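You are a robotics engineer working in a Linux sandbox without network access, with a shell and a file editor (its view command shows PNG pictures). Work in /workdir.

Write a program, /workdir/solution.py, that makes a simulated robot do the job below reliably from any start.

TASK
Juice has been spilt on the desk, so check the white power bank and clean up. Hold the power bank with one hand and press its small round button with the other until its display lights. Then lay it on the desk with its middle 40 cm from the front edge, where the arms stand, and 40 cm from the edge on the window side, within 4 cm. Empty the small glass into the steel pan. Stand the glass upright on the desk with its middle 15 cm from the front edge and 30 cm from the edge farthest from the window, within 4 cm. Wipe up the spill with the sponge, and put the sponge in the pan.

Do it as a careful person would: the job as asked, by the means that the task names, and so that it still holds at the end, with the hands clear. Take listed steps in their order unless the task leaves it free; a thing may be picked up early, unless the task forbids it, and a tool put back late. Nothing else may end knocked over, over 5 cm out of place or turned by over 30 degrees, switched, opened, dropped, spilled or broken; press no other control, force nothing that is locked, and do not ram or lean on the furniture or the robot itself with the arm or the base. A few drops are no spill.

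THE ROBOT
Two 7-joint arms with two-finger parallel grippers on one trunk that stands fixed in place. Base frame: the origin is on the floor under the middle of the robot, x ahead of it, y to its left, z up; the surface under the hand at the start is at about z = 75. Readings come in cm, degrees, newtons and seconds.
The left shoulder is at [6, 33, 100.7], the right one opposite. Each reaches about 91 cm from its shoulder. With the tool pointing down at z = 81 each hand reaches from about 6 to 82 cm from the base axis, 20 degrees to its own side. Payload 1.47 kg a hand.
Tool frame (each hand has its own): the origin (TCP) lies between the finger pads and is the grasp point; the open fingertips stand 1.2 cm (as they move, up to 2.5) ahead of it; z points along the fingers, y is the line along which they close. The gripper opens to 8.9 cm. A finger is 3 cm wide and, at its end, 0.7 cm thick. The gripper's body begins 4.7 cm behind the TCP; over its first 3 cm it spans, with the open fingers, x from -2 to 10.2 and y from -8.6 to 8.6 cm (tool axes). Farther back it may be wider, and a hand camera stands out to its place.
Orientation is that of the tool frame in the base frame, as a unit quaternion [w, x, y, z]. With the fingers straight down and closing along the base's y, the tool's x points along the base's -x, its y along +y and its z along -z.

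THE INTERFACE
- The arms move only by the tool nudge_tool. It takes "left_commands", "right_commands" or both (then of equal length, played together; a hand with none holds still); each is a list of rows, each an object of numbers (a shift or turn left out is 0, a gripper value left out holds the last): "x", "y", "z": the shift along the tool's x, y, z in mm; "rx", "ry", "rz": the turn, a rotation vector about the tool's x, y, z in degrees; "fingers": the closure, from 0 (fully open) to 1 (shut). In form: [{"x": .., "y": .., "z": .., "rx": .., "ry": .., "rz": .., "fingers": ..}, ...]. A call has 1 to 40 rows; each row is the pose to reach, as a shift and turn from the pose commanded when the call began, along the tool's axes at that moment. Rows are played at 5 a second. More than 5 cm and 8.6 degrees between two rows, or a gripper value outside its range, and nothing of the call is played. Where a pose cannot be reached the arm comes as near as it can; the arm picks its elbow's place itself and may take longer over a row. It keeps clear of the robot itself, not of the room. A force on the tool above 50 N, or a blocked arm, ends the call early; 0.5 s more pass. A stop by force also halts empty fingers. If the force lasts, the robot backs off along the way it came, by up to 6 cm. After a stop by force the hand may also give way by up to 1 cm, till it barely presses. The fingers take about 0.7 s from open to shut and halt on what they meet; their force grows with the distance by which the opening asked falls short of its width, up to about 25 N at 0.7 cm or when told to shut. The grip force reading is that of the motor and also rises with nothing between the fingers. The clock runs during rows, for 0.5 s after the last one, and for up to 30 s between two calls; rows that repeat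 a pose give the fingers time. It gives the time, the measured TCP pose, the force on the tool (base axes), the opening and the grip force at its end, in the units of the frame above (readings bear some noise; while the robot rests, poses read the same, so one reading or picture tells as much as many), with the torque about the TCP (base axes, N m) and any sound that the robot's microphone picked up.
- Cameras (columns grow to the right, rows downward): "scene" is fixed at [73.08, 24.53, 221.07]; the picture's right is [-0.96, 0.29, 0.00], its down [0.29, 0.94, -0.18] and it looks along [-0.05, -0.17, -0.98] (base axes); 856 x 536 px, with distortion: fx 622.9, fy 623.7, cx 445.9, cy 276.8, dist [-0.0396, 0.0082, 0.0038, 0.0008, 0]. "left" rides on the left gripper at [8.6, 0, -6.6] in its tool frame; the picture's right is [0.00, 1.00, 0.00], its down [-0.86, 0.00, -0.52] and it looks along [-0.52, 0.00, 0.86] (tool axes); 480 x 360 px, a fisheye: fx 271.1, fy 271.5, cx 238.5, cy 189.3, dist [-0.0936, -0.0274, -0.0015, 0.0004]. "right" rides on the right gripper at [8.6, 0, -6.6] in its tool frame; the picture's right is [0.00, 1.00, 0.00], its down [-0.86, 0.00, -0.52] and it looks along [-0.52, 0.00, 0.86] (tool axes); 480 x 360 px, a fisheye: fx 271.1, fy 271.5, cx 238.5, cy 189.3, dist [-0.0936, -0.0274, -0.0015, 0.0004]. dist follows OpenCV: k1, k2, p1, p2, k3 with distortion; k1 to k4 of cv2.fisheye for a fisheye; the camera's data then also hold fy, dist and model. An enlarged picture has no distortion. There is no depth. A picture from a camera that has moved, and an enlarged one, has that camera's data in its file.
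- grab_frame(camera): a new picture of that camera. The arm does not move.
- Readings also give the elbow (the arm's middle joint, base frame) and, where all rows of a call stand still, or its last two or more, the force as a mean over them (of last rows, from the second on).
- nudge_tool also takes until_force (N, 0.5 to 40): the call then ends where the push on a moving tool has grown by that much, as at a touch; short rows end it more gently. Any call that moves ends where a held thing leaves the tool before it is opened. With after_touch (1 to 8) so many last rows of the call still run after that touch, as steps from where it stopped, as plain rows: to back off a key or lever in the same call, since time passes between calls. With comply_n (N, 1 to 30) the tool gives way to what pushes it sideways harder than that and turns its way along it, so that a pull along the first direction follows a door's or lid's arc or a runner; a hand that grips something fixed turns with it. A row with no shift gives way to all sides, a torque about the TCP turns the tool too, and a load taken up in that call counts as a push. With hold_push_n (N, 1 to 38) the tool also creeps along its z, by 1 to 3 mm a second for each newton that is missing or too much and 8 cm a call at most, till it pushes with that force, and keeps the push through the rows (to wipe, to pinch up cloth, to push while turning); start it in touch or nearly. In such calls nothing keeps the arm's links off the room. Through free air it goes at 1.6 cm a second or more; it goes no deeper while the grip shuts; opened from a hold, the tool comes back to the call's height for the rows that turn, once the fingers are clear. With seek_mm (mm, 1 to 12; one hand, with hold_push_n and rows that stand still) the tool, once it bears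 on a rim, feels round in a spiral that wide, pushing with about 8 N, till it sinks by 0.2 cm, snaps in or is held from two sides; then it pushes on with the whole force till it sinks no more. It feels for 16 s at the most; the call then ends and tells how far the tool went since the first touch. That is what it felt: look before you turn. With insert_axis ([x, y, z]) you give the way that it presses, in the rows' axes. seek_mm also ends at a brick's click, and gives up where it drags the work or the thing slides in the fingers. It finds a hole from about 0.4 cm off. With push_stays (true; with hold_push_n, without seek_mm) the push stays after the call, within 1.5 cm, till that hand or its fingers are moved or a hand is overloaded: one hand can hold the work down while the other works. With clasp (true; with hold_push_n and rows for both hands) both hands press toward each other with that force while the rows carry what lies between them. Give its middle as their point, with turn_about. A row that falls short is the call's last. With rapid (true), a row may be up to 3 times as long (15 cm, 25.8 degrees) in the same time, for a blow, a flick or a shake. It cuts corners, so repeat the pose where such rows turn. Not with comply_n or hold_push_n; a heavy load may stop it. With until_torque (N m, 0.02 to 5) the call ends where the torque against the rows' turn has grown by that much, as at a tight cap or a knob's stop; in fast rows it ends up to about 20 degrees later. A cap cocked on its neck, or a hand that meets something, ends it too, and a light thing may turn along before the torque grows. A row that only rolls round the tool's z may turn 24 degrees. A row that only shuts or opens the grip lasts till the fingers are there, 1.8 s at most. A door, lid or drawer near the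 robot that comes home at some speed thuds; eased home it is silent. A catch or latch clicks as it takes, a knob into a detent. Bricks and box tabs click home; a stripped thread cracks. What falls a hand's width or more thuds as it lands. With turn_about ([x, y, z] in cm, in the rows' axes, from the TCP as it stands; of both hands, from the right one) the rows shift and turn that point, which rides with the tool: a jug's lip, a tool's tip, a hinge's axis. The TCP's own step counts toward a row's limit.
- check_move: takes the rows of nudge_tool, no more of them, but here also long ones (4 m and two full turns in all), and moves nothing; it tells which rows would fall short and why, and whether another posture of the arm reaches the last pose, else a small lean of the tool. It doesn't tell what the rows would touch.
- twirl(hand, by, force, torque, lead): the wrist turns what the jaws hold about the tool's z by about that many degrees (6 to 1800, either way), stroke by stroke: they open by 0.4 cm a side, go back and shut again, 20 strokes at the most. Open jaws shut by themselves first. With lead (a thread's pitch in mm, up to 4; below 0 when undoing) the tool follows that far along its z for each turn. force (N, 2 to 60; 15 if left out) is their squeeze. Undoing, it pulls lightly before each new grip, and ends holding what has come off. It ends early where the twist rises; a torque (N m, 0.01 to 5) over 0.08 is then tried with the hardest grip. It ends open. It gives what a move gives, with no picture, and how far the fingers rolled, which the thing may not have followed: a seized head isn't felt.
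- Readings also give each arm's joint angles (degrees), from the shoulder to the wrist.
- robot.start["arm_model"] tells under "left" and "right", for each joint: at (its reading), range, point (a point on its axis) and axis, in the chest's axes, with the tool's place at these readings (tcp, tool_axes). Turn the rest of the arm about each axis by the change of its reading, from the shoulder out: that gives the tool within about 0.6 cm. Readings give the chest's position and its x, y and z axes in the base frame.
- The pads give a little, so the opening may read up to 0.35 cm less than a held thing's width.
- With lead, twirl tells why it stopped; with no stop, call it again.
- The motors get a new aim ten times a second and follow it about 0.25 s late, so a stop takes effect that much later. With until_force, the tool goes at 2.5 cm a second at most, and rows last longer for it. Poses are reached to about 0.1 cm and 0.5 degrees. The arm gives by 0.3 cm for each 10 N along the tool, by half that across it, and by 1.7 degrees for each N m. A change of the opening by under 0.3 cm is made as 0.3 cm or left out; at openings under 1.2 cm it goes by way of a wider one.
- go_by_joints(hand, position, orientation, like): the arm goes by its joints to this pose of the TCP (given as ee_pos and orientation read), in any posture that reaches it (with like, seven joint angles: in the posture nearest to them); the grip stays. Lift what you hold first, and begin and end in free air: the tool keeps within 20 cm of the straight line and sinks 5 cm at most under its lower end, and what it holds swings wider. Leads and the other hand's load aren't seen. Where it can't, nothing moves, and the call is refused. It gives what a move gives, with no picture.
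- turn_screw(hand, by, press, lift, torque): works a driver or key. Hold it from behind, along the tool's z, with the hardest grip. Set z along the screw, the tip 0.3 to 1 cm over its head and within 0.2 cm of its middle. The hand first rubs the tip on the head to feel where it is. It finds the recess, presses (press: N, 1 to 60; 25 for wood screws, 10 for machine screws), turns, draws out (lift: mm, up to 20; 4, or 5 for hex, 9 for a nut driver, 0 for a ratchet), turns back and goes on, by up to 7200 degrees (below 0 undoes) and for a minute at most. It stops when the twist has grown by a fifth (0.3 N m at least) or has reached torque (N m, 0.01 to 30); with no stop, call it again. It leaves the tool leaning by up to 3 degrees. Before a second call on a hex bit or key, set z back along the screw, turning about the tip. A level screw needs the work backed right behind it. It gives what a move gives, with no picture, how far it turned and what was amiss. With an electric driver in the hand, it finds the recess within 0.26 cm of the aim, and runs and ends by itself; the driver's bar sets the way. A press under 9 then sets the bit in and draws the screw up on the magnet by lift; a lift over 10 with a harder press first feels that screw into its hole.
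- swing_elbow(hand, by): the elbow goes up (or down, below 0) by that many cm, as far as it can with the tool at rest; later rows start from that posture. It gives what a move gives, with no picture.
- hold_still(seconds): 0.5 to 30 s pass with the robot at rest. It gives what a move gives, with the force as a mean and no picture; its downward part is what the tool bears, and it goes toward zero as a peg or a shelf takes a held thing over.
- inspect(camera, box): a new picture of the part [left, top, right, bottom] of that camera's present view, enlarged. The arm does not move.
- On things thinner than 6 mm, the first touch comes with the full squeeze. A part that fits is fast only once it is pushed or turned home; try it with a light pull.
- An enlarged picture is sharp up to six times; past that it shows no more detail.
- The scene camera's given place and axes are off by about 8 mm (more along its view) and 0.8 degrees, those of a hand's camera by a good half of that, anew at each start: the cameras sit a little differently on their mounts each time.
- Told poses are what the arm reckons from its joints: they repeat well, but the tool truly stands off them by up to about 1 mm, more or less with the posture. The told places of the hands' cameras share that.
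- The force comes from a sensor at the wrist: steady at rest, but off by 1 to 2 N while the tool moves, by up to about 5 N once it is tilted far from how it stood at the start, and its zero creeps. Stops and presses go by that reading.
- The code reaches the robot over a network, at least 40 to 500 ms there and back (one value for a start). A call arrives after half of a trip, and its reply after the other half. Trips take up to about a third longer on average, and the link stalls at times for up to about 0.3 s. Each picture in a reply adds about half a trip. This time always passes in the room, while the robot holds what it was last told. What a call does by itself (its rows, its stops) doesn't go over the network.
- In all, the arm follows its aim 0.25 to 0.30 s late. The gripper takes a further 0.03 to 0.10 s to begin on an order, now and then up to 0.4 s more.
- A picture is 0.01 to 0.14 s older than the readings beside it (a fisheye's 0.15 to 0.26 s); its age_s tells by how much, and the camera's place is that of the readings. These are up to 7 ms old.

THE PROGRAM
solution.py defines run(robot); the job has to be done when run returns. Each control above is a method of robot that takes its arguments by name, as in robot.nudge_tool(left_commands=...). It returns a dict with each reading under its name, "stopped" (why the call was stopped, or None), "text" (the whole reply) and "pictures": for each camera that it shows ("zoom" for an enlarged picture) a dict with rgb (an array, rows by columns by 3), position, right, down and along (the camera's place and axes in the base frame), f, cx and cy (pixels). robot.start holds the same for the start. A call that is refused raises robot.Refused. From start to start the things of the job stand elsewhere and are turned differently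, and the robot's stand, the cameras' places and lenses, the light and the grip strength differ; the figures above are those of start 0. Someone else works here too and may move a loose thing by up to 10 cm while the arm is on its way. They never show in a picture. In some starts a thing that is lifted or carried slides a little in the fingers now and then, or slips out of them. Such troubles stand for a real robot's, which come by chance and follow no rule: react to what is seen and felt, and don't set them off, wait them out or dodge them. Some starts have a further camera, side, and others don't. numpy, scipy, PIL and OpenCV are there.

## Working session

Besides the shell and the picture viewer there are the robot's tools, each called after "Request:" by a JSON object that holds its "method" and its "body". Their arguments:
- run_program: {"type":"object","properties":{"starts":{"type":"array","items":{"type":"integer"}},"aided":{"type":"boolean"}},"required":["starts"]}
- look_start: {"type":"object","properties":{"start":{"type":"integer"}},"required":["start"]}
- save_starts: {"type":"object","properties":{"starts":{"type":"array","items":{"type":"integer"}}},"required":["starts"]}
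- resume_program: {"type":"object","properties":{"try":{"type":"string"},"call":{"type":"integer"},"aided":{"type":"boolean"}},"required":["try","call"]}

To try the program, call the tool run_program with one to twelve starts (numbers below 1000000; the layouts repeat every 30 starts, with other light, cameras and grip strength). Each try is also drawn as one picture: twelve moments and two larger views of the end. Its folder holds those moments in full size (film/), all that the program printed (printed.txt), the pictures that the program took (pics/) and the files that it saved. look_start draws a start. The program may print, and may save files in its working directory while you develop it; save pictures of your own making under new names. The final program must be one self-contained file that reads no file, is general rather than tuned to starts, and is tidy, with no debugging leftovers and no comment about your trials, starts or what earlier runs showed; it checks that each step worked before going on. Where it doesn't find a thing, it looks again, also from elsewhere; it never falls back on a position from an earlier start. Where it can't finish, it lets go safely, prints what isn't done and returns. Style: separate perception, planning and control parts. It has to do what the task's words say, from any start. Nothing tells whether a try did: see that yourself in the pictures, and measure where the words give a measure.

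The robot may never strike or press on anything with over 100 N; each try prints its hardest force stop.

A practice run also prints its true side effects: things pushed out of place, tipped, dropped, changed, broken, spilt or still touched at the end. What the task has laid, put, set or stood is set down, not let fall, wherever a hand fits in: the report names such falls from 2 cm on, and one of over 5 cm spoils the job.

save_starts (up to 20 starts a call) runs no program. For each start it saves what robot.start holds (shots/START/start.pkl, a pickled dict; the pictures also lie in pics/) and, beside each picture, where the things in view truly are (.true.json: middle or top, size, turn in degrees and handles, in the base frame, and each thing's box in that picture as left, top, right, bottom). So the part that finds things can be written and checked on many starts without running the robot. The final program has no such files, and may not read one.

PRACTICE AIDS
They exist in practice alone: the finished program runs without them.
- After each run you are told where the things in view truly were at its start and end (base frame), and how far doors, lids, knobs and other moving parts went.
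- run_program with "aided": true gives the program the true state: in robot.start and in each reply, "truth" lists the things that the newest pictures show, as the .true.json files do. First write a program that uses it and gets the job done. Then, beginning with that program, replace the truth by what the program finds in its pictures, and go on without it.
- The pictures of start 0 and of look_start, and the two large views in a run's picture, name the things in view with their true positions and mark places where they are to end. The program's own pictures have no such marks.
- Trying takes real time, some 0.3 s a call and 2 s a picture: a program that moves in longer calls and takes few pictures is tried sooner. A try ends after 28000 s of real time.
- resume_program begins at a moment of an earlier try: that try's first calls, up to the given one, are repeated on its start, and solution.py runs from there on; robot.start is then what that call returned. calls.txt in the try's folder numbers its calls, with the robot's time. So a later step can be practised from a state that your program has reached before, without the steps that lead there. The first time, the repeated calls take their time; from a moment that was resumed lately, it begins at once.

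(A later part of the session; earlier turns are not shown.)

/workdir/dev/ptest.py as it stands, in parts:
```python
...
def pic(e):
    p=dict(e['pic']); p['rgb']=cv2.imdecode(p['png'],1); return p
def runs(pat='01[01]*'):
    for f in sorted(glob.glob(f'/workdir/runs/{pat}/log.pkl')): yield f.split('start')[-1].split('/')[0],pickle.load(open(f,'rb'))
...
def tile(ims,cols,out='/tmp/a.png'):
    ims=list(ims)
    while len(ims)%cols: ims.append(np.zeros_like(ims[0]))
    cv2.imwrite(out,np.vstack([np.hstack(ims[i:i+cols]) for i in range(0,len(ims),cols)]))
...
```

Request:
{"method": "run_program", "body": {"starts": [57,1016,1018,1008,1085,1054,1019,1024,1062,1010,1003,1047], "aided": true}}

```text
start 57: the program ran to its end; ended at 304 s after 149 calls; force stops 0; side effects: none; picture: runs/023_start57/film.png
truly, at the start (base frame, cm): power bank middle [72.4, -25.7, 76.2], turned -8.0 degrees; repair desk top [82.2, 0.0, 75.0], turned -90.0 degrees; small glass middle [62.4, 52.8, 78.6], turned 90.0 degrees; milk pan middle [77.7, 0.4, 79.9], turned -168.0 degrees; sponge middle [48.8, 18.5, 76.6]; spare pan top [85.1, 1.6, 75.5], turned -168.0 degrees
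truly, at the end (base frame, cm): power bank middle [79.1, -20.6, 76.2], turned -134.0 degrees; power bank button middle [84.0, -17.5, 77.5], slid to -0.0 (shut 0.0, open 0.1); repair desk top [82.2, 0.0, 75.0], turned -90.0 degrees; small glass middle [54.7, 29.9, 78.6], turned 29.0 degrees; milk pan middle [77.7, 0.4, 79.9], turned -168.0 degrees; sponge middle [84.4, 2.0, 77.1]; spare pan top [85.1, 1.6, 75.5], turned -168.0 degrees
truly, parts that move: power bank button slides from 0 (shut) to 1 (open) mm: -0 at the start, -0 to 0.2 on the way, -0 at the end; lid latch turns from 0 (shut) to 60 (open) degrees: -0 at the start, -0 to -0 on the way, -0 at the end; cook lever slides from 0 (shut) to 12 (open) mm: -0 at the start, -0 to -0 on the way, -0 at the end; rice cooker lid turns from 0 (shut) to 93 (open) degrees: -0 at the start, -0 to -0 on the way, -0 at the end; pen button slides from 0 (shut) to 5 (open) mm: -0 at the start, -0 to -0 on the way, -0 at the end
The job is done.
sim time 303.4 calls 149 pics 30

start 1016: the program ran to its end; ended at 263 s after 129 calls; force stops 0; side effects: none; picture: runs/023_start1016/film.png
truly, at the start (base frame, cm): power bank middle [69.8, -27.4, 76.2], turned -117.0 degrees; power bank button middle [73.6, -22.9, 77.5], slid to -0.0 (shut 0.0, open 0.1); repair desk top [82.2, -5.0, 75.0], turned -90.0 degrees; small glass middle [53.4, 51.2, 78.6], turned 157.0 degrees; milk pan middle [80.7, 4.8, 79.9], turned -113.0 degrees; sponge middle [44.9, 3.7, 76.6]; spare pan top [83.9, 11.6, 75.5], turned -113.0 degrees
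truly, at the end (base frame, cm): power bank middle [78.9, -25.4, 76.2], turned -150.0 degrees; power bank button middle [84.4, -23.8, 77.5], slid to -0.0 (shut 0.0, open 0.1); repair desk top [82.2, -5.0, 75.0], turned -90.0 degrees; small glass middle [54.5, 24.8, 78.6], turned 127.0 degrees; milk pan middle [80.7, 4.8, 79.9], turned -113.0 degrees; sponge middle [84.0, 11.5, 77.1]; spare pan top [83.9, 11.6, 75.5], turned -113.0 degrees
truly, parts that move: power bank button slides from 0 (shut) to 1 (open) mm: -0 at the start, -0 to 0.3 on the way, -0 at the end; lid latch turns from 0 (shut) to 60 (open) degrees: -0 at the start, -0 to -0 on the way, -0 at the end; cook lever slides from 0 (shut) to 12 (open) mm: -0 at the start, -0 to -0 on the way, -0 at the end; rice cooker lid turns from 0 (shut) to 93 (open) degrees: -0 at the start, -0 to -0 on the way, -0 at the end; pen button slides from 0 (shut) to 5 (open) mm: -0 at the start, -0 to -0 on the way, -0 at the end
The job is done.
sim time 263.1 calls 129 pics 27

start 1018: the program ran to its end; ended at 267 s after 135 calls; force stops 0; side effects: none; picture: runs/023_start1018/film.png
truly, at the start (base frame, cm): power bank middle [62.0, -1.4, 76.2], turned 116.0 degrees; repair desk top [77.2, 0.0, 75.0], turned -90.0 degrees; small glass middle [50.6, 47.0, 78.6], turned 101.0 degrees; milk pan middle [69.9, 19.7, 79.9], turned -172.0 degrees; sponge middle [39.3, 29.6, 76.6]; spare pan top [77.4, 20.5, 75.5], turned -172.0 degrees
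truly, at the end (base frame, cm): power bank middle [74.2, -20.1, 76.2], turned -133.0 degrees; power bank button middle [79.1, -17.0, 77.5], slid to -0.0 (shut 0.0, open 0.1); repair desk top [77.2, 0.0, 75.0], turned -90.0 degrees; small glass middle [49.3, 29.9, 78.6], turned 40.0 degrees; milk pan middle [69.9, 19.7, 79.9], turned -172.0 degrees; sponge middle [77.3, 20.5, 77.1]; spare pan top [77.4, 20.5, 75.5], turned -172.0 degrees
truly, parts that move: lid latch turns from 0 (shut) to 60 (open) degrees: -0 at the start, -0 to -0 on the way, -0 at the end; power bank button slides from 0 (shut) to 1 (open) mm: -0 at the start, -0 to 0.3 on the way, -0 at the end; cook lever slides from 0 (shut) to 12 (open) mm: -0 at the start, -0 to -0 on the way, -0 at the end; rice cooker lid turns from 0 (shut) to 93 (open) degrees: -0 at the start, -0 to -0 on the way, -0 at the end; pen button slides from 0 (shut) to 5 (open) mm: -0 at the start, -0 to -0 on the way, -0 at the end
The job is done.
sim time 266.9 calls 135 pics 27

start 1008: the program ran to its end; ended at 263 s after 132 calls; force stops 0; side effects: none; picture: runs/023_start1008/film.png
truly, at the start (base frame, cm): power bank middle [39.2, -28.7, 76.2], turned -5.0 degrees; power bank button middle [33.8, -26.8, 77.5], slid to -0.0 (shut 0.0, open 0.1); repair desk top [67.2, -10.0, 75.0], turned -90.0 degrees; small glass middle [48.5, 18.7, 78.6], turned 91.0 degrees; milk pan middle [86.6, 0.8, 79.9], turned -29.0 degrees; sponge middle [56.2, -8.9, 76.6]; spare pan top [80.2, 4.8, 75.5], turned -29.0 degrees
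truly, at the end (base frame, cm): power bank middle [64.6, -30.3, 76.2], turned -135.0 degrees; power bank button middle [69.6, -27.3, 77.5], slid to -0.0 (shut 0.0, open 0.1); repair desk top [67.2, -10.0, 75.0], turned -90.0 degrees; small glass middle [39.5, 19.7, 78.6], turned 91.0 degrees; milk pan middle [86.6, 0.8, 79.9], turned -29.0 degrees; sponge middle [80.0, 4.7, 77.1]; spare pan top [80.2, 4.8, 75.5], turned -29.0 degrees
truly, parts that move: power bank button slides from 0 (shut) to 1 (open) mm: -0 at the start, -0 to 0.5 on the way, -0 at the end; lid latch turns from 0 (shut) to 60 (open) degrees: -0 at the start, -0 to -0 on the way, -0 at the end; cook lever slides from 0 (shut) to 12 (open) mm: -0 at the start, -0 to -0 on the way, -0 at the end; rice cooker lid turns from 0 (shut) to 93 (open) degrees: -0 at the start, -0 to -0 on the way, -0 at the end
The job is done.
sim time 263.4 calls 132 pics 27

start 1085: the program ran to its end; ended at 279 s after 137 calls; force stops 0; side effects: none; picture: runs/023_start1085/film.png
truly, at the start (base frame, cm): power bank middle [50.8, -42.5, 76.2], turned -144.0 degrees; repair desk top [77.2, -5.0, 75.0], turned -90.0 degrees; small glass middle [54.5, 13.9, 78.6], turned 32.0 degrees; milk pan middle [91.4, 6.2, 79.9], turned 14.0 degrees; sponge middle [47.5, 2.7, 76.6]; spare pan top [84.0, 4.7, 75.5], turned 14.0 degrees
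truly, at the end (base frame, cm): power bank middle [74.2, -25.7, 76.2], turned -135.0 degrees; power bank button middle [79.2, -22.6, 77.5], slid to -0.0 (shut 0.0, open 0.1); repair desk top [77.2, -5.0, 75.0], turned -90.0 degrees; small glass middle [49.8, 24.6, 78.6], turned 47.0 degrees; milk pan middle [91.4, 6.2, 79.9], turned 14.0 degrees; sponge middle [84.4, 4.5, 77.1]; spare pan top [84.0, 4.7, 75.5], turned 14.0 degrees
truly, parts that move: power bank button slides from 0 (shut) to 1 (open) mm: -0 at the start, -0 to 0.4 on the way, -0 at the end; lid latch turns from 0 (shut) to 60 (open) degrees: -0 at the start, -0 to -0 on the way, -0 at the end; cook lever slides from 0 (shut) to 12 (open) mm: -0 at the start, -0 to -0 on the way, -0 at the end; rice cooker lid turns from 0 (shut) to 93 (open) degrees: -0 at the start, -0 to -0 on the way, -0 at the end; pen button slides from 0 (shut) to 5 (open) mm: -0 at the start, -0 to -0 on the way, -0 at the end
The job is done.
sim time 278.6 calls 137 pics 30

start 1054: the program ran to its end; ended at 271 s after 132 calls; force stops 0; side effects: none; picture: runs/023_start1054/film.png
truly, at the start (base frame, cm): power bank middle [59.8, -16.6, 76.2], turned 8.0 degrees; repair desk top [77.2, 0.0, 75.0], turned -90.0 degrees; small glass middle [56.5, 17.4, 78.6], turned 154.0 degrees; milk pan middle [96.9, 16.7, 79.9], turned 22.0 degrees; sponge middle [39.8, 27.6, 76.6]; spare pan top [89.8, 14.2, 75.5], turned 22.0 degrees
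truly, at the end (base frame, cm): power bank middle [74.6, -20.5, 76.2], turned -135.0 degrees; power bank button middle [79.6, -17.4, 77.5], slid to -0.0 (shut 0.0, open 0.1); repair desk top [77.2, 0.0, 75.0], turned -90.0 degrees; small glass middle [49.5, 29.8, 78.6], turned -72.0 degrees; milk pan middle [96.8, 16.7, 79.9], turned 23.0 degrees; sponge middle [89.6, 14.4, 77.1]; spare pan top [89.8, 14.2, 75.5], turned 23.0 degrees
truly, parts that move: lid latch turns from 0 (shut) to 60 (open) degrees: -0 at the start, -0 to -0 on the way, -0 at the end; power bank button slides from 0 (shut) to 1 (open) mm: -0 at the start, -0 to 0.6 on the way, -0 at the end; cook lever slides from 0 (shut) to 12 (open) mm: -0 at the start, -0 to -0 on the way, -0 at the end; rice cooker lid turns from 0 (shut) to 93 (open) degrees: -0 at the start, -0 to -0 on the way, -0 at the end; pen button slides from 0 (shut) to 5 (open) mm: -0 at the start, -0 to -0 on the way, -0 at the end
The job is done.
sim time 271.3 calls 132 pics 27

start 1019: the program ran to its end; ended at 270 s after 132 calls; force stops 0; side effects: none; picture: runs/023_start1019/film.png
truly, at the start (base frame, cm): power bank middle [36.5, -21.9, 76.2], turned -44.0 degrees; power bank button middle [33.4, -17.0, 77.5], slid to -0.0 (shut 0.0, open 0.1); repair desk top [72.2, 0.0, 75.0], turned -90.0 degrees; small glass middle [51.6, 24.8, 78.6], turned -101.0 degrees; milk pan middle [75.3, 11.0, 79.9], turned 179.0 degrees; sponge middle [40.2, 16.6, 76.6]; spare pan top [82.8, 10.6, 75.5], turned 179.0 degrees
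truly, at the end (base frame, cm): power bank middle [69.2, -20.7, 76.2], turned -105.0 degrees; power bank button middle [72.0, -15.6, 77.5], slid to -0.0 (shut 0.0, open 0.1); repair desk top [72.2, 0.0, 75.0], turned -90.0 degrees; small glass middle [44.6, 29.7, 78.6], turned -95.0 degrees; milk pan middle [75.3, 11.0, 79.9], turned 179.0 degrees; sponge middle [82.7, 10.6, 77.1]; spare pan top [82.8, 10.6, 75.5], turned 179.0 degrees
truly, parts that move: power bank button slides from 0 (shut) to 1 (open) mm: -0 at the start, -0 to 0.3 on the way, -0 at the end; lid latch turns from 0 (shut) to 60 (open) degrees: -0 at the start, -0 to -0 on the way, -0 at the end; cook lever slides from 0 (shut) to 12 (open) mm: -0 at the start, -0 to -0 on the way, -0 at the end; rice cooker lid turns from 0 (shut) to 93 (open) degrees: -0 at the start, -0 to -0 on the way, -0 at the end; pen button slides from 0 (shut) to 5 (open) mm: -0 at the start, -0 to -0 on the way, -0 at the end
The job is done.
sim time 269.5 calls 132 pics 27

start 1024: the program ran to its end; ended at 272 s after 132 calls; force stops 0; side effects: none; picture: runs/023_start1024/film.png
truly, at the start (base frame, cm): power bank middle [59.8, -16.6, 76.2], turned 8.0 degrees; repair desk top [77.2, 0.0, 75.0], turned -90.0 degrees; small glass middle [56.5, 17.4, 78.6], turned 154.0 degrees; milk pan middle [96.9, 16.7, 79.9], turned 22.0 degrees; sponge middle [39.8, 27.6, 76.6]; spare pan top [89.8, 14.2, 75.5], turned 22.0 degrees
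truly, at the end (base frame, cm): power bank middle [74.2, -20.4, 76.2], turned -119.0 degrees; power bank button middle [78.2, -16.1, 77.5], slid to -0.0 (shut 0.0, open 0.1); repair desk top [77.2, 0.0, 75.0], turned -90.0 degrees; small glass middle [49.7, 29.7, 78.6], turned -72.0 degrees; milk pan middle [96.8, 16.7, 79.9], turned 23.0 degrees; sponge middle [89.4, 14.2, 77.1]; spare pan top [89.8, 14.2, 75.5], turned 23.0 degrees
truly, parts that move: lid latch turns from 0 (shut) to 60 (open) degrees: -0 at the start, -0 to -0 on the way, -0 at the end; power bank button slides from 0 (shut) to 1 (open) mm: -0 at the start, -0 to 0.5 on the way, -0 at the end; cook lever slides from 0 (shut) to 12 (open) mm: -0 at the start, -0 to -0 on the way, -0 at the end; rice cooker lid turns from 0 (shut) to 93 (open) degrees: -0 at the start, -0 to -0 on the way, -0 at the end; pen button slides from 0 (shut) to 5 (open) mm: -0 at the start, -0 to -0 on the way, -0 at the end
The job is done.
sim time 271.5 calls 132 pics 27

start 1062: the program ran to its end; ended at 269 s after 132 calls; force stops 0; side effects: none; picture: runs/023_start1062/film.png
truly, at the start (base frame, cm): power bank middle [55.9, -31.9, 76.2], turned -105.0 degrees; repair desk top [72.2, -15.0, 75.0], turned -90.0 degrees; small glass middle [60.3, 35.1, 78.6], turned -48.0 degrees; milk pan middle [87.7, -10.3, 79.9], turned -5.0 degrees; sponge middle [56.0, 11.1, 76.6]; spare pan top [80.3, -9.3, 75.5], turned -5.0 degrees
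truly, at the end (base frame, cm): power bank middle [69.6, -35.7, 76.2], turned -133.0 degrees; repair desk top [72.2, -15.0, 75.0], turned -90.0 degrees; small glass middle [44.8, 14.8, 78.6], turned -78.0 degrees; milk pan middle [87.7, -10.3, 79.9], turned -5.0 degrees; sponge middle [80.4, -9.4, 77.1]; spare pan top [80.3, -9.3, 75.5], turned -5.0 degrees
truly, parts that move: lid latch turns from 0 (shut) to 60 (open) degrees: -0 at the start, -0 to -0 on the way, -0 at the end; power bank button slides from 0 (shut) to 1 (open) mm: -0 at the start, -0 to 0.6 on the way, -0 at the end; cook lever slides from 0 (shut) to 12 (open) mm: -0 at the start, -0 to -0 on the way, -0 at the end; rice cooker lid turns from 0 (shut) to 93 (open) degrees: -0 at the start, -0 to -0 on the way, -0 at the end; pen button slides from 0 (shut) to 5 (open) mm: -0 at the start, -0 to -0 on the way, -0 at the end
The job is done.
sim time 268.8 calls 132 pics 27

start 1010: the program ran to its end; ended at 258 s after 133 calls; force stops 0; side effects: none; picture: runs/023_start1010/film.png
truly, at the start (base frame, cm): power bank middle [63.6, -15.2, 76.2], turned -28.0 degrees; repair desk top [77.2, -5.0, 75.0], turned -90.0 degrees; small glass middle [38.8, 33.6, 78.6], turned -171.0 degrees; milk pan middle [65.4, 7.2, 79.9], turned 7.0 degrees; sponge middle [40.2, -0.2, 76.6]; spare pan top [57.9, 6.6, 75.5], turned 7.0 degrees
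truly, at the end (base frame, cm): power bank middle [74.3, -25.4, 76.2], turned -134.0 degrees; power bank button middle [79.2, -22.3, 77.5], slid to -0.0 (shut 0.0, open 0.1); repair desk top [77.2, -5.0, 75.0], turned -90.0 degrees; small glass middle [49.3, 24.9, 78.6], turned 174.0 degrees; milk pan middle [65.4, 7.2, 79.9], turned 7.0 degrees; sponge middle [58.0, 6.6, 77.1]; spare pan top [57.9, 6.6, 75.5], turned 7.0 degrees
truly, parts that move: lid latch turns from 0 (shut) to 60 (open) degrees: -0 at the start, -0 to -0 on the way, -0 at the end; power bank button slides from 0 (shut) to 1 (open) mm: -0 at the start, -0 to 0.3 on the way, -0 at the end; cook lever slides from 0 (shut) to 12 (open) mm: -0 at the start, -0 to -0 on the way, -0 at the end; rice cooker lid turns from 0 (shut) to 93 (open) degrees: -0 at the start, -0 to -0 on the way, -0 at the end; pen button slides from 0 (shut) to 5 (open) mm: -0 at the start, -0 to -0 on the way, -0 at the end
The job is done.
sim time 258.0 calls 133 pics 28

start 1003: the program ran to its end; ended at 248 s after 125 calls; force stops 0; side effects: none; picture: runs/023_start1003/film.png
truly, at the start (base frame, cm): power bank middle [58.7, -20.6, 76.2], turned -176.0 degrees; repair desk top [72.2, 0.0, 75.0], turned -90.0 degrees; small glass middle [51.0, 41.5, 78.6], turned 118.0 degrees; milk pan middle [65.4, 7.8, 79.9], turned -51.0 degrees; sponge middle [35.0, 18.3, 76.6]; spare pan top [60.9, 13.8, 75.5], turned -51.0 degrees
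truly, at the end (base frame, cm): power bank middle [69.6, -20.9, 76.2], turned -150.0 degrees; power bank button middle [75.2, -19.3, 77.5], slid to -0.0 (shut 0.0, open 0.1); small glass middle [44.7, 29.6, 78.6], turned 102.0 degrees; milk pan middle [65.4, 7.8, 79.9], turned -51.0 degrees; sponge middle [61.1, 13.7, 77.1]; spare pan top [60.9, 13.8, 75.5], turned -51.0 degrees
truly, parts that move: power bank button slides from 0 (shut) to 1 (open) mm: -0 at the start, -0 to 0.4 on the way, -0 at the end; lid latch turns from 0 (shut) to 60 (open) degrees: -0 at the start, -0 to -0 on the way, -0 at the end; cook lever slides from 0 (shut) to 12 (open) mm: -0 at the start, -0 to -0 on the way, -0 at the end; rice cooker lid turns from 0 (shut) to 93 (open) degrees: -0 at the start, -0 to -0 on the way, -0 at the end; pen button slides from 0 (shut) to 5 (open) mm: -0 at the start, -0 to -0 on the way, -0 at the end
The job is done.
sim time 247.9 calls 125 pics 27

start 1047: the program ran to its end; ended at 360 s after 171 calls; force stops 0; side effects: none; picture: runs/023_start1047/film.png
truly, at the start (base frame, cm): power bank middle [72.4, -25.7, 76.2], turned -8.0 degrees; power bank button middle [67.1, -23.5, 77.5], slid to -0.0 (shut 0.0, open 0.1); repair desk top [82.2, 0.0, 75.0], turned -90.0 degrees; small glass middle [62.4, 52.8, 78.6], turned 90.0 degrees; milk pan middle [77.7, 0.4, 79.9], turned -168.0 degrees; sponge middle [48.8, 18.5, 76.6]; spare pan top [85.1, 1.6, 75.5], turned -168.0 degrees
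truly, at the end (base frame, cm): power bank middle [79.5, -20.0, 76.2], turned -45.0 degrees; power bank button middle [76.5, -15.0, 77.5], slid to -0.0 (shut 0.0, open 0.1); repair desk top [82.2, 0.0, 75.0], turned -90.0 degrees; small glass middle [54.5, 29.8, 78.6], turned -38.0 degrees; milk pan middle [77.7, 0.4, 79.9], turned -168.0 degrees; sponge middle [84.5, 2.1, 77.1]; spare pan top [85.1, 1.6, 75.5], turned -168.0 degrees
truly, parts that move: power bank button slides from 0 (shut) to 1 (open) mm: -0 at the start, -0 to 0.5 on the way, -0 at the end; lid latch turns from 0 (shut) to 60 (open) degrees: -0 at the start, -0 to -0 on the way, -0 at the end; cook lever slides from 0 (shut) to 12 (open) mm: -0 at the start, -0 to -0 on the way, -0 at the end; rice cooker lid turns from 0 (shut) to 93 (open) degrees: -0 at the start, -0 to -0 on the way, -0 at the end; pen button slides from 0 (shut) to 5 (open) mm: -0 at the start, -0 to -0 on the way, -0 at the end
Setback: the right hand was stopped: stopped in row 9 (right hand): the held thing left the tool; the commanded pose is now the measured one.
The job is done.
sim time 359.5 calls 171 pics 34
```

```bash
cd /workdir; cat dev/proof.py dev/pans.py; tail -12 /tmp/rep1.txt; python3 dev/proof.py 023
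```

```text
import sys,glob,os,cv2,numpy as np,json
def proof(run):
    calls=[l.split() for l in open(run+'/calls.txt') if l[0].isdigit()]
    pics=sorted(p for p in glob.glob(run+'/pics/*.png') if not os.path.basename(p).startswith('000'))
    grabs=[i for i,c in enumerate(calls) if c[3]=='grab_frame']
    assert len(grabs)==len(pics),(len(grabs),len(pics))
    holds=[i for i,c in enumerate(calls) if c[3]=='hold_still']
    after=[k for k,g in enumerate(grabs) if g-2 in holds]
    return pics,after
rows=[]
for run in sorted(glob.glob('runs/'+sys.argv[1]+'_start*'),key=lambda r:int(r.split('start')[1])):
    pics,after=proof(run)
    k=after[-1] if after else 0
    ims=[]
    for p in (pics[k-1],pics[k]):
        im=cv2.imread(p); im=np.clip(im*(140/np.percentile(im,90)),0,255).astype(np.uint8)
        ims.append(cv2.resize(im[100:340,120:360],(240,240)))
    im=np.hstack(ims); cv2.putText(im,run.split('start')[1]+' x%d'%len(after),(4,16),0,0.55,(0,255,0),2); rows.append(im)
while len(rows)%3: rows.append(rows[0]*0)
cv2.imwrite('/tmp/a.png',np.vstack([np.hstack(rows[i:i+3]) for i in range(0,len(rows),3)]))
rows=[]
for run in sorted(glob.glob('runs/'+sys.argv[1]+'_start*'),key=lambda r:int(r.split('start')[1])):
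    pics,after=proof(run)
    ims=[]
    for p in (sorted(glob.glob(run+'/film/*.png'))[0],sorted(glob.glob(run+'/film/*.png'))[-1]):
        im=cv2.imread(p); h,w=im.shape[:2]; im=im[int(h*.1):int(h*.85),int(w*.27):int(w*.8)]
        im=(255*(im/255.)**0.7).astype(np.uint8); ims.append(cv2.resize(im,(330,292),interpolation=cv2.INTER_AREA))
    im=np.hstack(ims); cv2.putText(im,run.split('start')[1],(4,16),0,0.55,(0,255,0),2); rows.append(im)
while len(rows)%6: rows.append(rows[0]*0)
for j,n in enumerate('bc'):
    if len(rows)>6*j: cv2.imwrite(f'/tmp/{n}.png',np.vstack([np.hstack(rows[i:i+2]) for i in range(6*j,6*j+6,2)]))
import cv2,glob,numpy as np,os,sys
ims=[]
for pat in sys.argv[1:]:
  for run in sorted(glob.glob('runs/'+pat+'_start*'),key=lambda r:int(r.split('start')[1])):
    p=sorted(glob.glob(run+'/pics/*.png'))[-1]
    im=cv2.imread(p); im=np.clip(im*(150/np.percentile(im,90)),0,255).astype(np.uint8); im=im[20:290,105:375]; cv2.putText(im,run[5:].replace('_start',' '),(4,16),0,0.5,(0,255,0),1); ims.append(im)
while len(ims)%6: ims.append(ims[0]*0)
cv2.imwrite('/tmp/a.png',np.vstack([np.hstack(ims[i:i+6]) for i in range(0,len(ims),6)]))
57 plain: clutter [1605, 114] unseen []
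58 plain: clutter [2678, 877] unseen []
plain {'goalerr': np.float64(1.15), 'err_bank': 2.45, 'err_pan': 0.61, 'err_glass': 0.32, 'err_sponge': 0.39}
red {'goalerr': np.float64(0.91), 'err_bank': 2.45, 'err_pan': 0.61, 'err_glass': 0.32, 'err_sponge': 0.4, 'diff': 0, 'n': 581}
blue {'goalerr': np.float64(1.4), 'err_bank': 2.45, 'err_pan': 0.66, 'err_glass': 0.32, 'err_sponge': 0.39, 'diff': 0, 'n': 581}
green {'goalerr': np.float64(1.15), 'err_bank': 2.45, 'err_pan': 0.61, 'err_glass': 0.32, 'err_sponge': 0.39, 'diff': 0, 'n': 581}
magenta {'goalerr': np.float64(1.15), 'err_bank': 2.45, 'err_pan': 0.59, 'err_glass': 0.32, 'err_sponge': 0.39, 'diff': 0, 'n': 581}
dark {'goalerr': np.float64(0.91), 'err_bank': 2.45, 'err_pan': 0.59, 'err_glass': 0.32, 'err_sponge': 0.4, 'diff': 0, 'n': 581}
bright {'goalerr': np.float64(1.15), 'err_bank': 2.45, 'err_pan': 0.65, 'err_glass': 0.32, 'err_sponge': 0.39, 'diff': 1, 'n': 581}
noisy {'goalerr': np.float64(0.91), 'err_bank': 2.45, 'err_pan': 0.61, 'err_glass': 0.32, 'err_sponge': 0.39, 'diff': 0, 'n': 581}
blur {'goalerr': np.float64(1.15), 'err_bank': 2.45, 'err_pan': 0.68, 'err_glass': 0.32, 'err_sponge': 0.39, 'diff': 0, 'n': 581}
darkblur {'goalerr': np.float64(0.99), 'err_bank': 2.45, 'err_pan': 0.65, 'err_glass': 0.32, 'err_sponge': 0.39, 'diff': 0, 'n': 581}
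```

View /tmp/a.png

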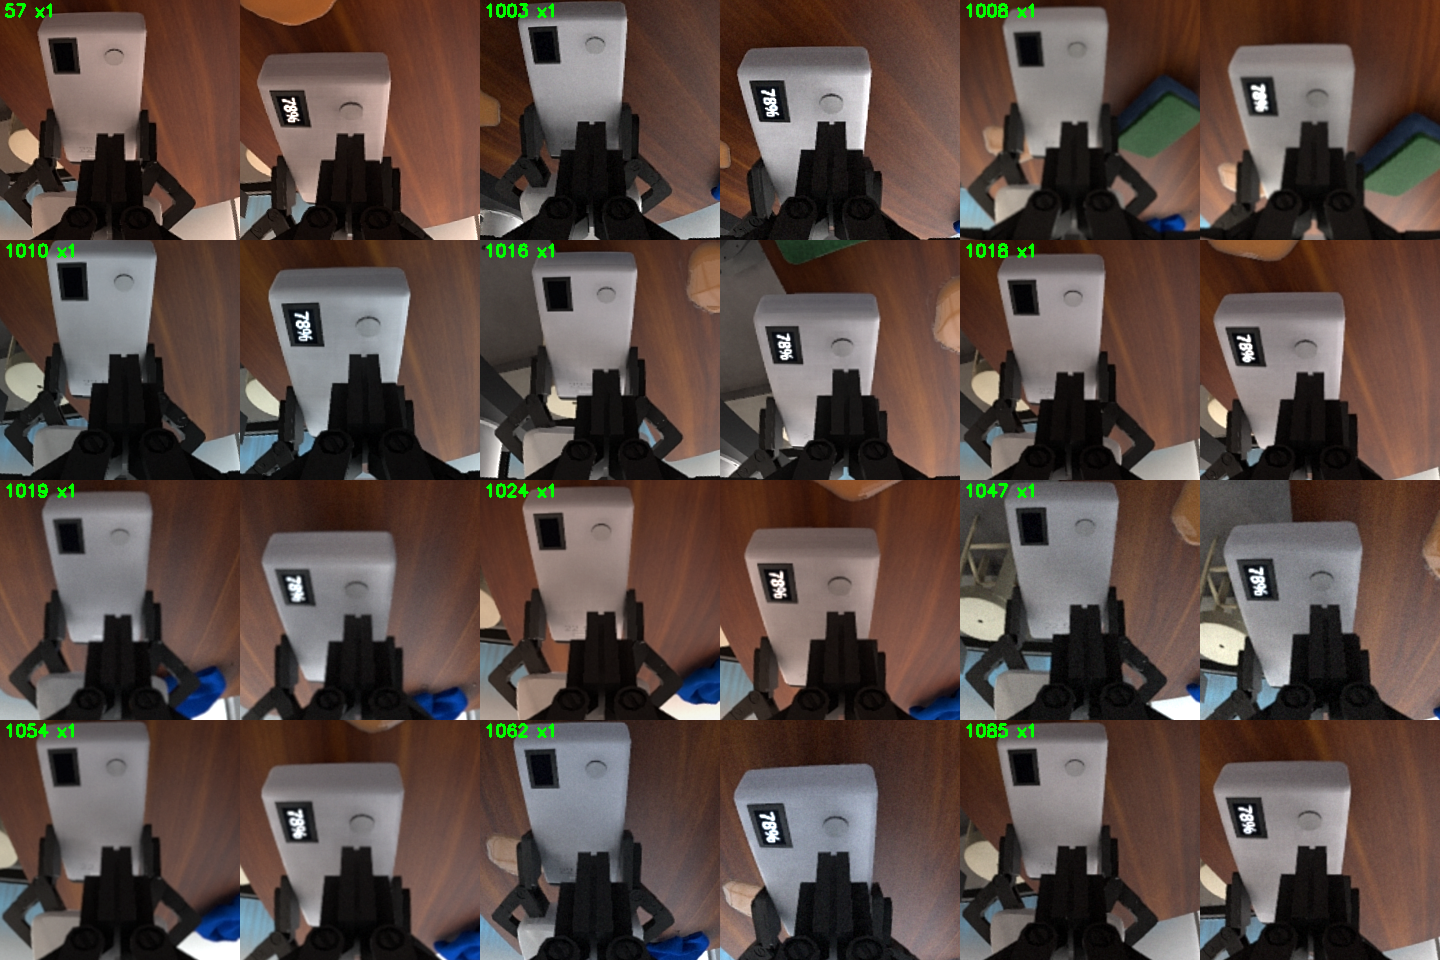

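View /tmp/b.png

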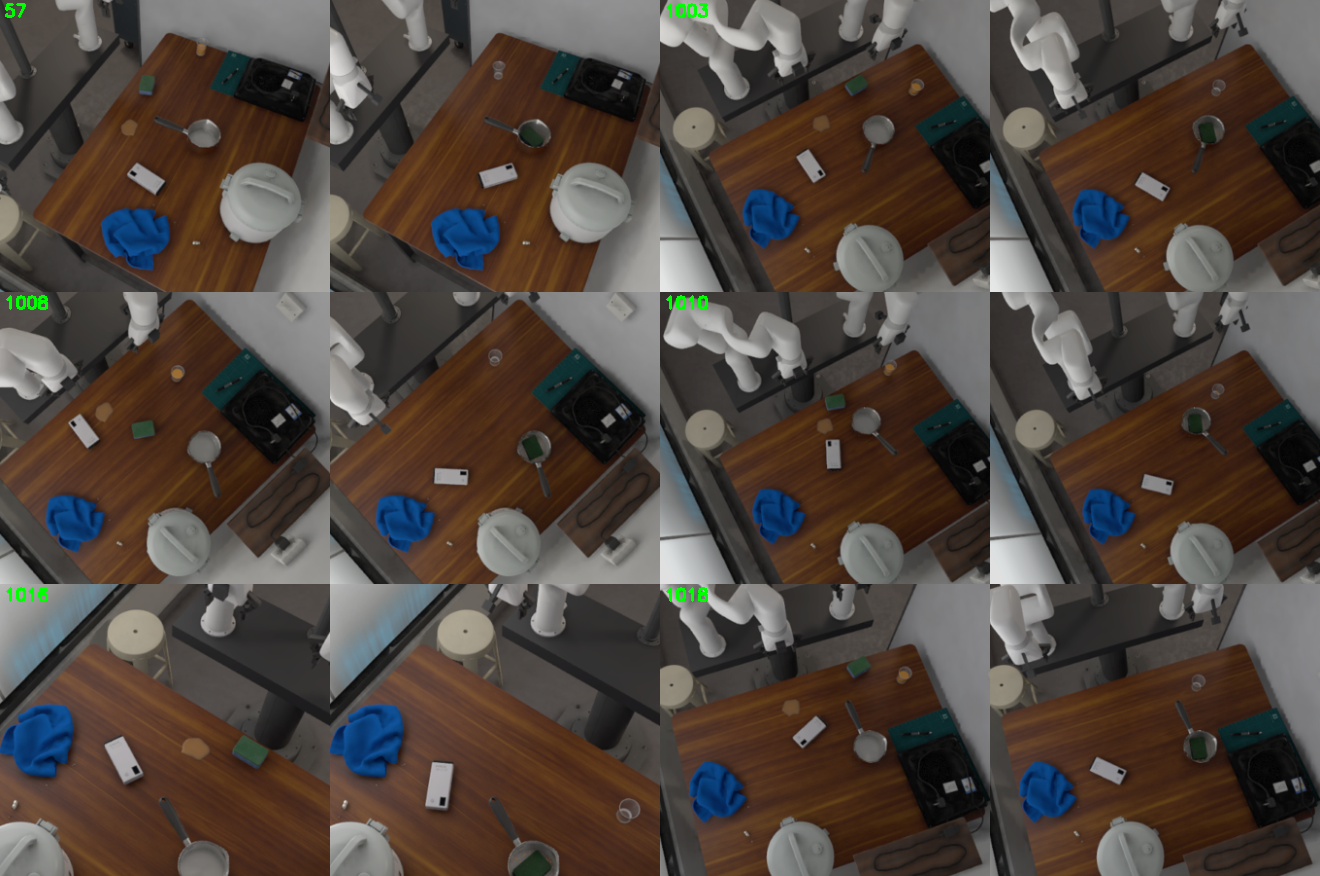

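```bash
cd /workdir; python3 dev/pans.py 023; for s in 1054 1024; do grep -n "stow_sponge\|HEARD" runs/023_start$s/trace.txt | cut -c1-190 | tail -14; done; grep -n -B6 -A14 "held thing left" runs/023_start1047/trace.txt | cut -c1-200; cat > /tmp/t_p.py <<'E'
exec(open('/workdir/dev/ptest.py').read())
for s,D in runs('023_start10[25]4'):
    for k,e in enumerate(D['log']):
        T={t['name']:t for t in e['truth'] or []}
        if 'milk pan' in T: print(s,k,e['where'][-40:],T['milk pan']['centre'],T['milk pan'].get('yaw'))
E
python3 /tmp/t_p.py | awk '{k=$1" "$4$5$6$7; if(k!=p) print; p=k}'
```

```text
29:   HEARD heard: click
107:113 clean_up>stow_sponge>bring_to_pan>carry nudge l t 232.4 [64.44, 8.77, 97.36] F [-0.8, -1.8, -1.0] gap 4.4 4.9 q [18, 14, 5, 108, -4, 30, -1] 
108:114 clean_up>stow_sponge>bring_to_pan>carry nudge l t 235.3 [81.53, 16.14, 92.28] F [-0.1, -2.8, -1.7] gap 4.4 4.6 q [12, 41, 1, 86, -1, 12, 1] 
109:115 clean_up>stow_sponge>bring_to_pan PIC left 22
110:116 clean_up>stow_sponge nudge l t 237.2 [89.58, 14.44, 88.94] F [0.3, -2.7, -1.8] gap 4.4 4.8 q [12, 66, 1, 47, -1, 26, 0] 
111:117 clean_up>stow_sponge nudge l t 244.7 [89.45, 14.44, 80.55] F [0.1, -2.7, -1.3] gap 4.4 4.2 q [12, 74, 0, 45, -1, 19, 1] 
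112:118 clean_up>stow_sponge nudge l t 247.8 [89.47, 14.44, 80.63] F [0.2, -2.8, -1.0] gap 6.57 0.0 q [12, 74, 0, 45, -1, 19, 1] 
113:119 clean_up>stow_sponge nudge l t 249.8 [89.47, 14.44, 82.21] F [0.1, -3.0, -1.3] gap 6.57 0.1 q [12, 72, 0, 46, -1, 20, 1] 
114:120 clean_up>stow_sponge>let_go nudge l t 252.2 [89.47, 14.44, 82.2] F [0.1, -3.0, -1.4] gap 7.76 0.0 q [12, 72, 0, 46, -1, 20, 1] 
115:121 clean_up>stow_sponge>let_go nudge l t 254.8 [89.46, 14.43, 91.29] F [0.0, -2.8, -1.1] gap 7.76 0.1 q [12, 63, 0, 47, -1, 28, 1] 
29:   HEARD heard: click
107:113 clean_up>stow_sponge>bring_to_pan>carry nudge l t 232.6 [64.49, 8.62, 97.18] F [0.1, 0.1, -1.1] gap 4.36 4.7 q [19, 14, 4, 108, -3, 31, -2] 
108:114 clean_up>stow_sponge>bring_to_pan>carry nudge l t 235.3 [81.58, 15.97, 92.54] F [0.6, 0.3, -1.0] gap 4.36 5.3 q [13, 40, 0, 86, 0, 12, 0] 
109:115 clean_up>stow_sponge>bring_to_pan PIC left 22
110:116 clean_up>stow_sponge nudge l t 237.3 [89.42, 14.17, 88.8] F [0.1, 0.6, -1.8] gap 4.36 4.5 q [13, 65, 0, 48, 0, 25, 0] 
111:117 clean_up>stow_sponge nudge l t 244.6 [89.36, 14.19, 80.61] F [0.2, 0.7, -0.7] gap 4.36 4.9 q [13, 74, 0, 45, 0, 19, 0] 
112:118 clean_up>stow_sponge nudge l t 247.5 [89.38, 14.18, 80.64] F [0.3, 0.4, -0.6] gap 6.63 0.0 q [13, 74, 0, 45, 0, 19, 0] 
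113:119 clean_up>stow_sponge nudge l t 249.4 [89.42, 14.18, 82.31] F [0.6, 0.4, -1.1] gap 6.63 0.1 q [13, 72, 0, 46, 0, 20, 0] 
114:120 clean_up>stow_sponge>let_go nudge l t 251.9 [89.41, 14.19, 82.22] F [0.6, 0.2, -0.9] gap 7.69 0.0 q [13, 72, 0, 46, 0, 20, 0] 
115:121 clean_up>stow_sponge>let_go nudge l t 254.4 [89.34, 14.24, 91.26] F [0.2, 0.5, -0.9] gap 7.69 0.1 q [13, 63, 0, 48, 0, 27, 0] 
47-48 check_bank>light_display>press_button nudge l t 95.2 [41.49, -4.93, 85.84] F [-0.1, 0.0, -0.3] gap 0.0 22.3 q [46, 13, 0, 121, 10, 40, 126] 
48-49 check_bank>light_display>press_button PIC left 11
49-50 check_bank>light_display>press_button nudge l t 96.8 [41.49, -5.04, 90.35] F [-0.3, -0.1, -0.1] gap 0.0 22.8 q [45, 10, -1, 118, 9, 47, 128] 
50-51 check_bank>light_display>park>travel go_by l t 99.2 [43.15, 16.08, 101.74] F [-0.3, 0.0, -0.3] gap 0.0 23.0 q [22, -16, 0, 126, 5, 67, 64] 
51-52 check_bank>light_display>park>travel go_by l t 101.4 [32.93, 33.01, 108.04] F [0.1, 0.1, -0.1] gap 0.0 22.6 q [0, -41, 0, 133, 0, 88, 0] 
52-53 check_bank>light_display nudge l t 103.2 [32.97, 32.98, 108.02] F [0.0, 0.2, -0.4] gap 8.89 0.0 q [0, -41, 0, 133, 0, 88, 0] 
53:55 check_bank>lay_at_goal>lay>carry nudge r t 106.2 [60.76, -17.69, 81.58] F [0.0, 0.4, -0.4] gap 0.0 22.0 q [18, 24, -6, 115, 34, 34, 100] stopped in row 9 (right hand): the held thing left the to
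54-56 recover>let_go nudge r t 110.4 [60.74, -17.71, 81.56] F [-0.1, 0.4, -0.4] gap 8.89 0.1 q [18, 24, -6, 115, 34, 34, 100] 
55-57 recover>let_go nudge r t 113.0 [60.8, -17.73, 90.55] F [0.0, 0.2, -0.6] gap 8.89 0.0 q [20, 16, -10, 112, 27, 45, 108] 
56-58 recover>park>travel go_by r t 115.1 [48.44, -24.64, 102.63] F [-0.1, 0.1, -0.3] gap 8.89 0.0 q [10, -13, -5, 122, 13, 66, 54] 
57-59 recover>park>travel go_by r t 117.1 [32.95, -33.01, 107.99] F [0.1, 0.3, -0.1] gap 8.89 0.0 q [0, -41, 0, 133, 0, 88, 0] 
58-60 check_bank>settle>inspect>locate>look_at>travel go_by r t 119.3 [56.71, -17.05, 95.43] F [0.0, 0.2, -0.4] gap 8.89 0.1 q [15, -1, 2, 129, 0, 30, 0] 
59-61 check_bank>settle>inspect>locate>look_at PIC right 12
60-62 check_bank>settle>fetch>locate>look_at>travel go_by r t 121.2 [49.2, -15.28, 95.55] F [0.1, 0.2, -0.4] gap 8.89 0.1 q [22, -13, 1, 142, 0, 28, 0] 
61-63 check_bank>settle>fetch>locate>look_at PIC right 13
62-64 check_bank>settle>fetch>take>travel go_by r t 123.9 [54.21, -13.23, 86.72] F [-0.1, 0.1, -0.2] gap 8.89 0.0 q [28, 26, 1, 97, -15, 71, -39] 
63-65 check_bank>settle>fetch>take PIC right 14
64-66 check_bank>settle>fetch>take nudge r t 125.3 [54.2, -13.44, 86.67] F [-0.2, -0.1, -0.3] gap 8.89 0.1 q [28, 26, 0, 98, -15, 71, -39] 
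65-67 check_bank>settle>fetch>take nudge r t 127.7 [54.24, -13.41, 82.73] F [-0.1, 0.0, 0.1] gap 8.89 0.1 q [28, 30, 0, 100, -16, 66, -37] 
66-68 check_bank>settle>fetch>take PIC right 15
67-69 check_bank>settle>fetch>take nudge r t 129.1 [54.32, -13.31, 82.64] F [0.0, 0.2, 0.0] gap 8.89 0.1 q [28, 30, 0, 100, -16, 66, -37] 
1024 0 survey [96.9, 16.7, 79.9] 22.0
1024 23 clean_up>inspect>locate>look_at [96.8, 16.7, 79.9] 23.0
1054 0 survey [96.9, 16.7, 79.9] 22.0
1054 23 clean_up>inspect>locate>look_at [96.8, 16.7, 79.9] 23.0
```

View /tmp/a.png

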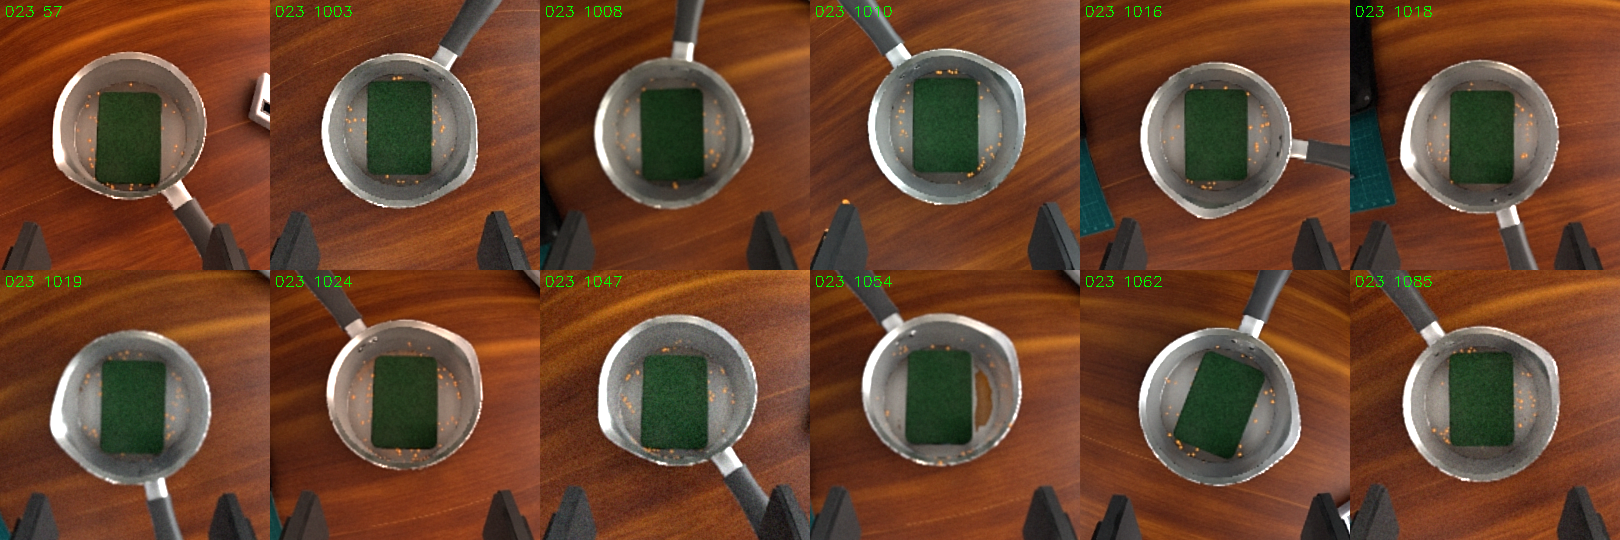

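```bash
cd /workdir; cat > /tmp/t_p.py <<'E'
exec(open('/workdir/dev/ptest.py').read())
ims=[]
for s,D in runs('023_start10[25]4'):
    for k in (22,23):
        e=D['log'][k]; im=pic(e)['rgb'][:,:,::-1]; im=np.clip(im*(150/np.percentile(im,90)),0,255).astype(np.uint8)
        ims.append(cv2.resize(im[0:300,60:420],None,fx=2,fy=2,interpolation=cv2.INTER_CUBIC))
        T={t['name']:t for t in e['truth'] or []}; print(s,k,e['things']['pan'],T.get('spare pan',{}).get('top'),T.get('sponge',{}).get('centre'),e['held'])
tile(ims,2)
E
python3 /tmp/t_p.py
```

```text
1024 22 (array([89.89, 14.11]), 22.0) [89.8, 14.2, 75.5] [82.0, 15.9, 89.8] {'left': ('sponge', array([[ 0.74,  0.  ,  0.67, -0.1 ],
       [ 0.  , -1.  ,  0.  ,  0.  ],
       [ 0.67,  0.  , -0.74,  3.8 ],
       [ 0.  ,  0.  ,  0.  ,  1.  ]])), 'right': None}
1024 23 (array([89.91, 14.04]), 24.000000000000004) [89.8, 14.2, 75.5] [89.4, 14.2, 77.1] {'left': None, 'right': None}
1054 22 (array([89.95, 14.31]), 24.000000000000004) [89.8, 14.2, 75.5] [81.9, 16.1, 89.5] {'left': ('sponge', array([[ 0.74,  0.  ,  0.67, -0.1 ],
       [ 0.  , -1.  ,  0.  ,  0.  ],
       [ 0.67,  0.  , -0.74,  3.8 ],
       [ 0.  ,  0.  ,  0.  ,  1.  ]])), 'right': None}
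1054 23 (array([90.05, 14.22]), 24.000000000000004) [89.8, 14.2, 75.5] [89.6, 14.4, 77.1] {'left': None, 'right': None}
```

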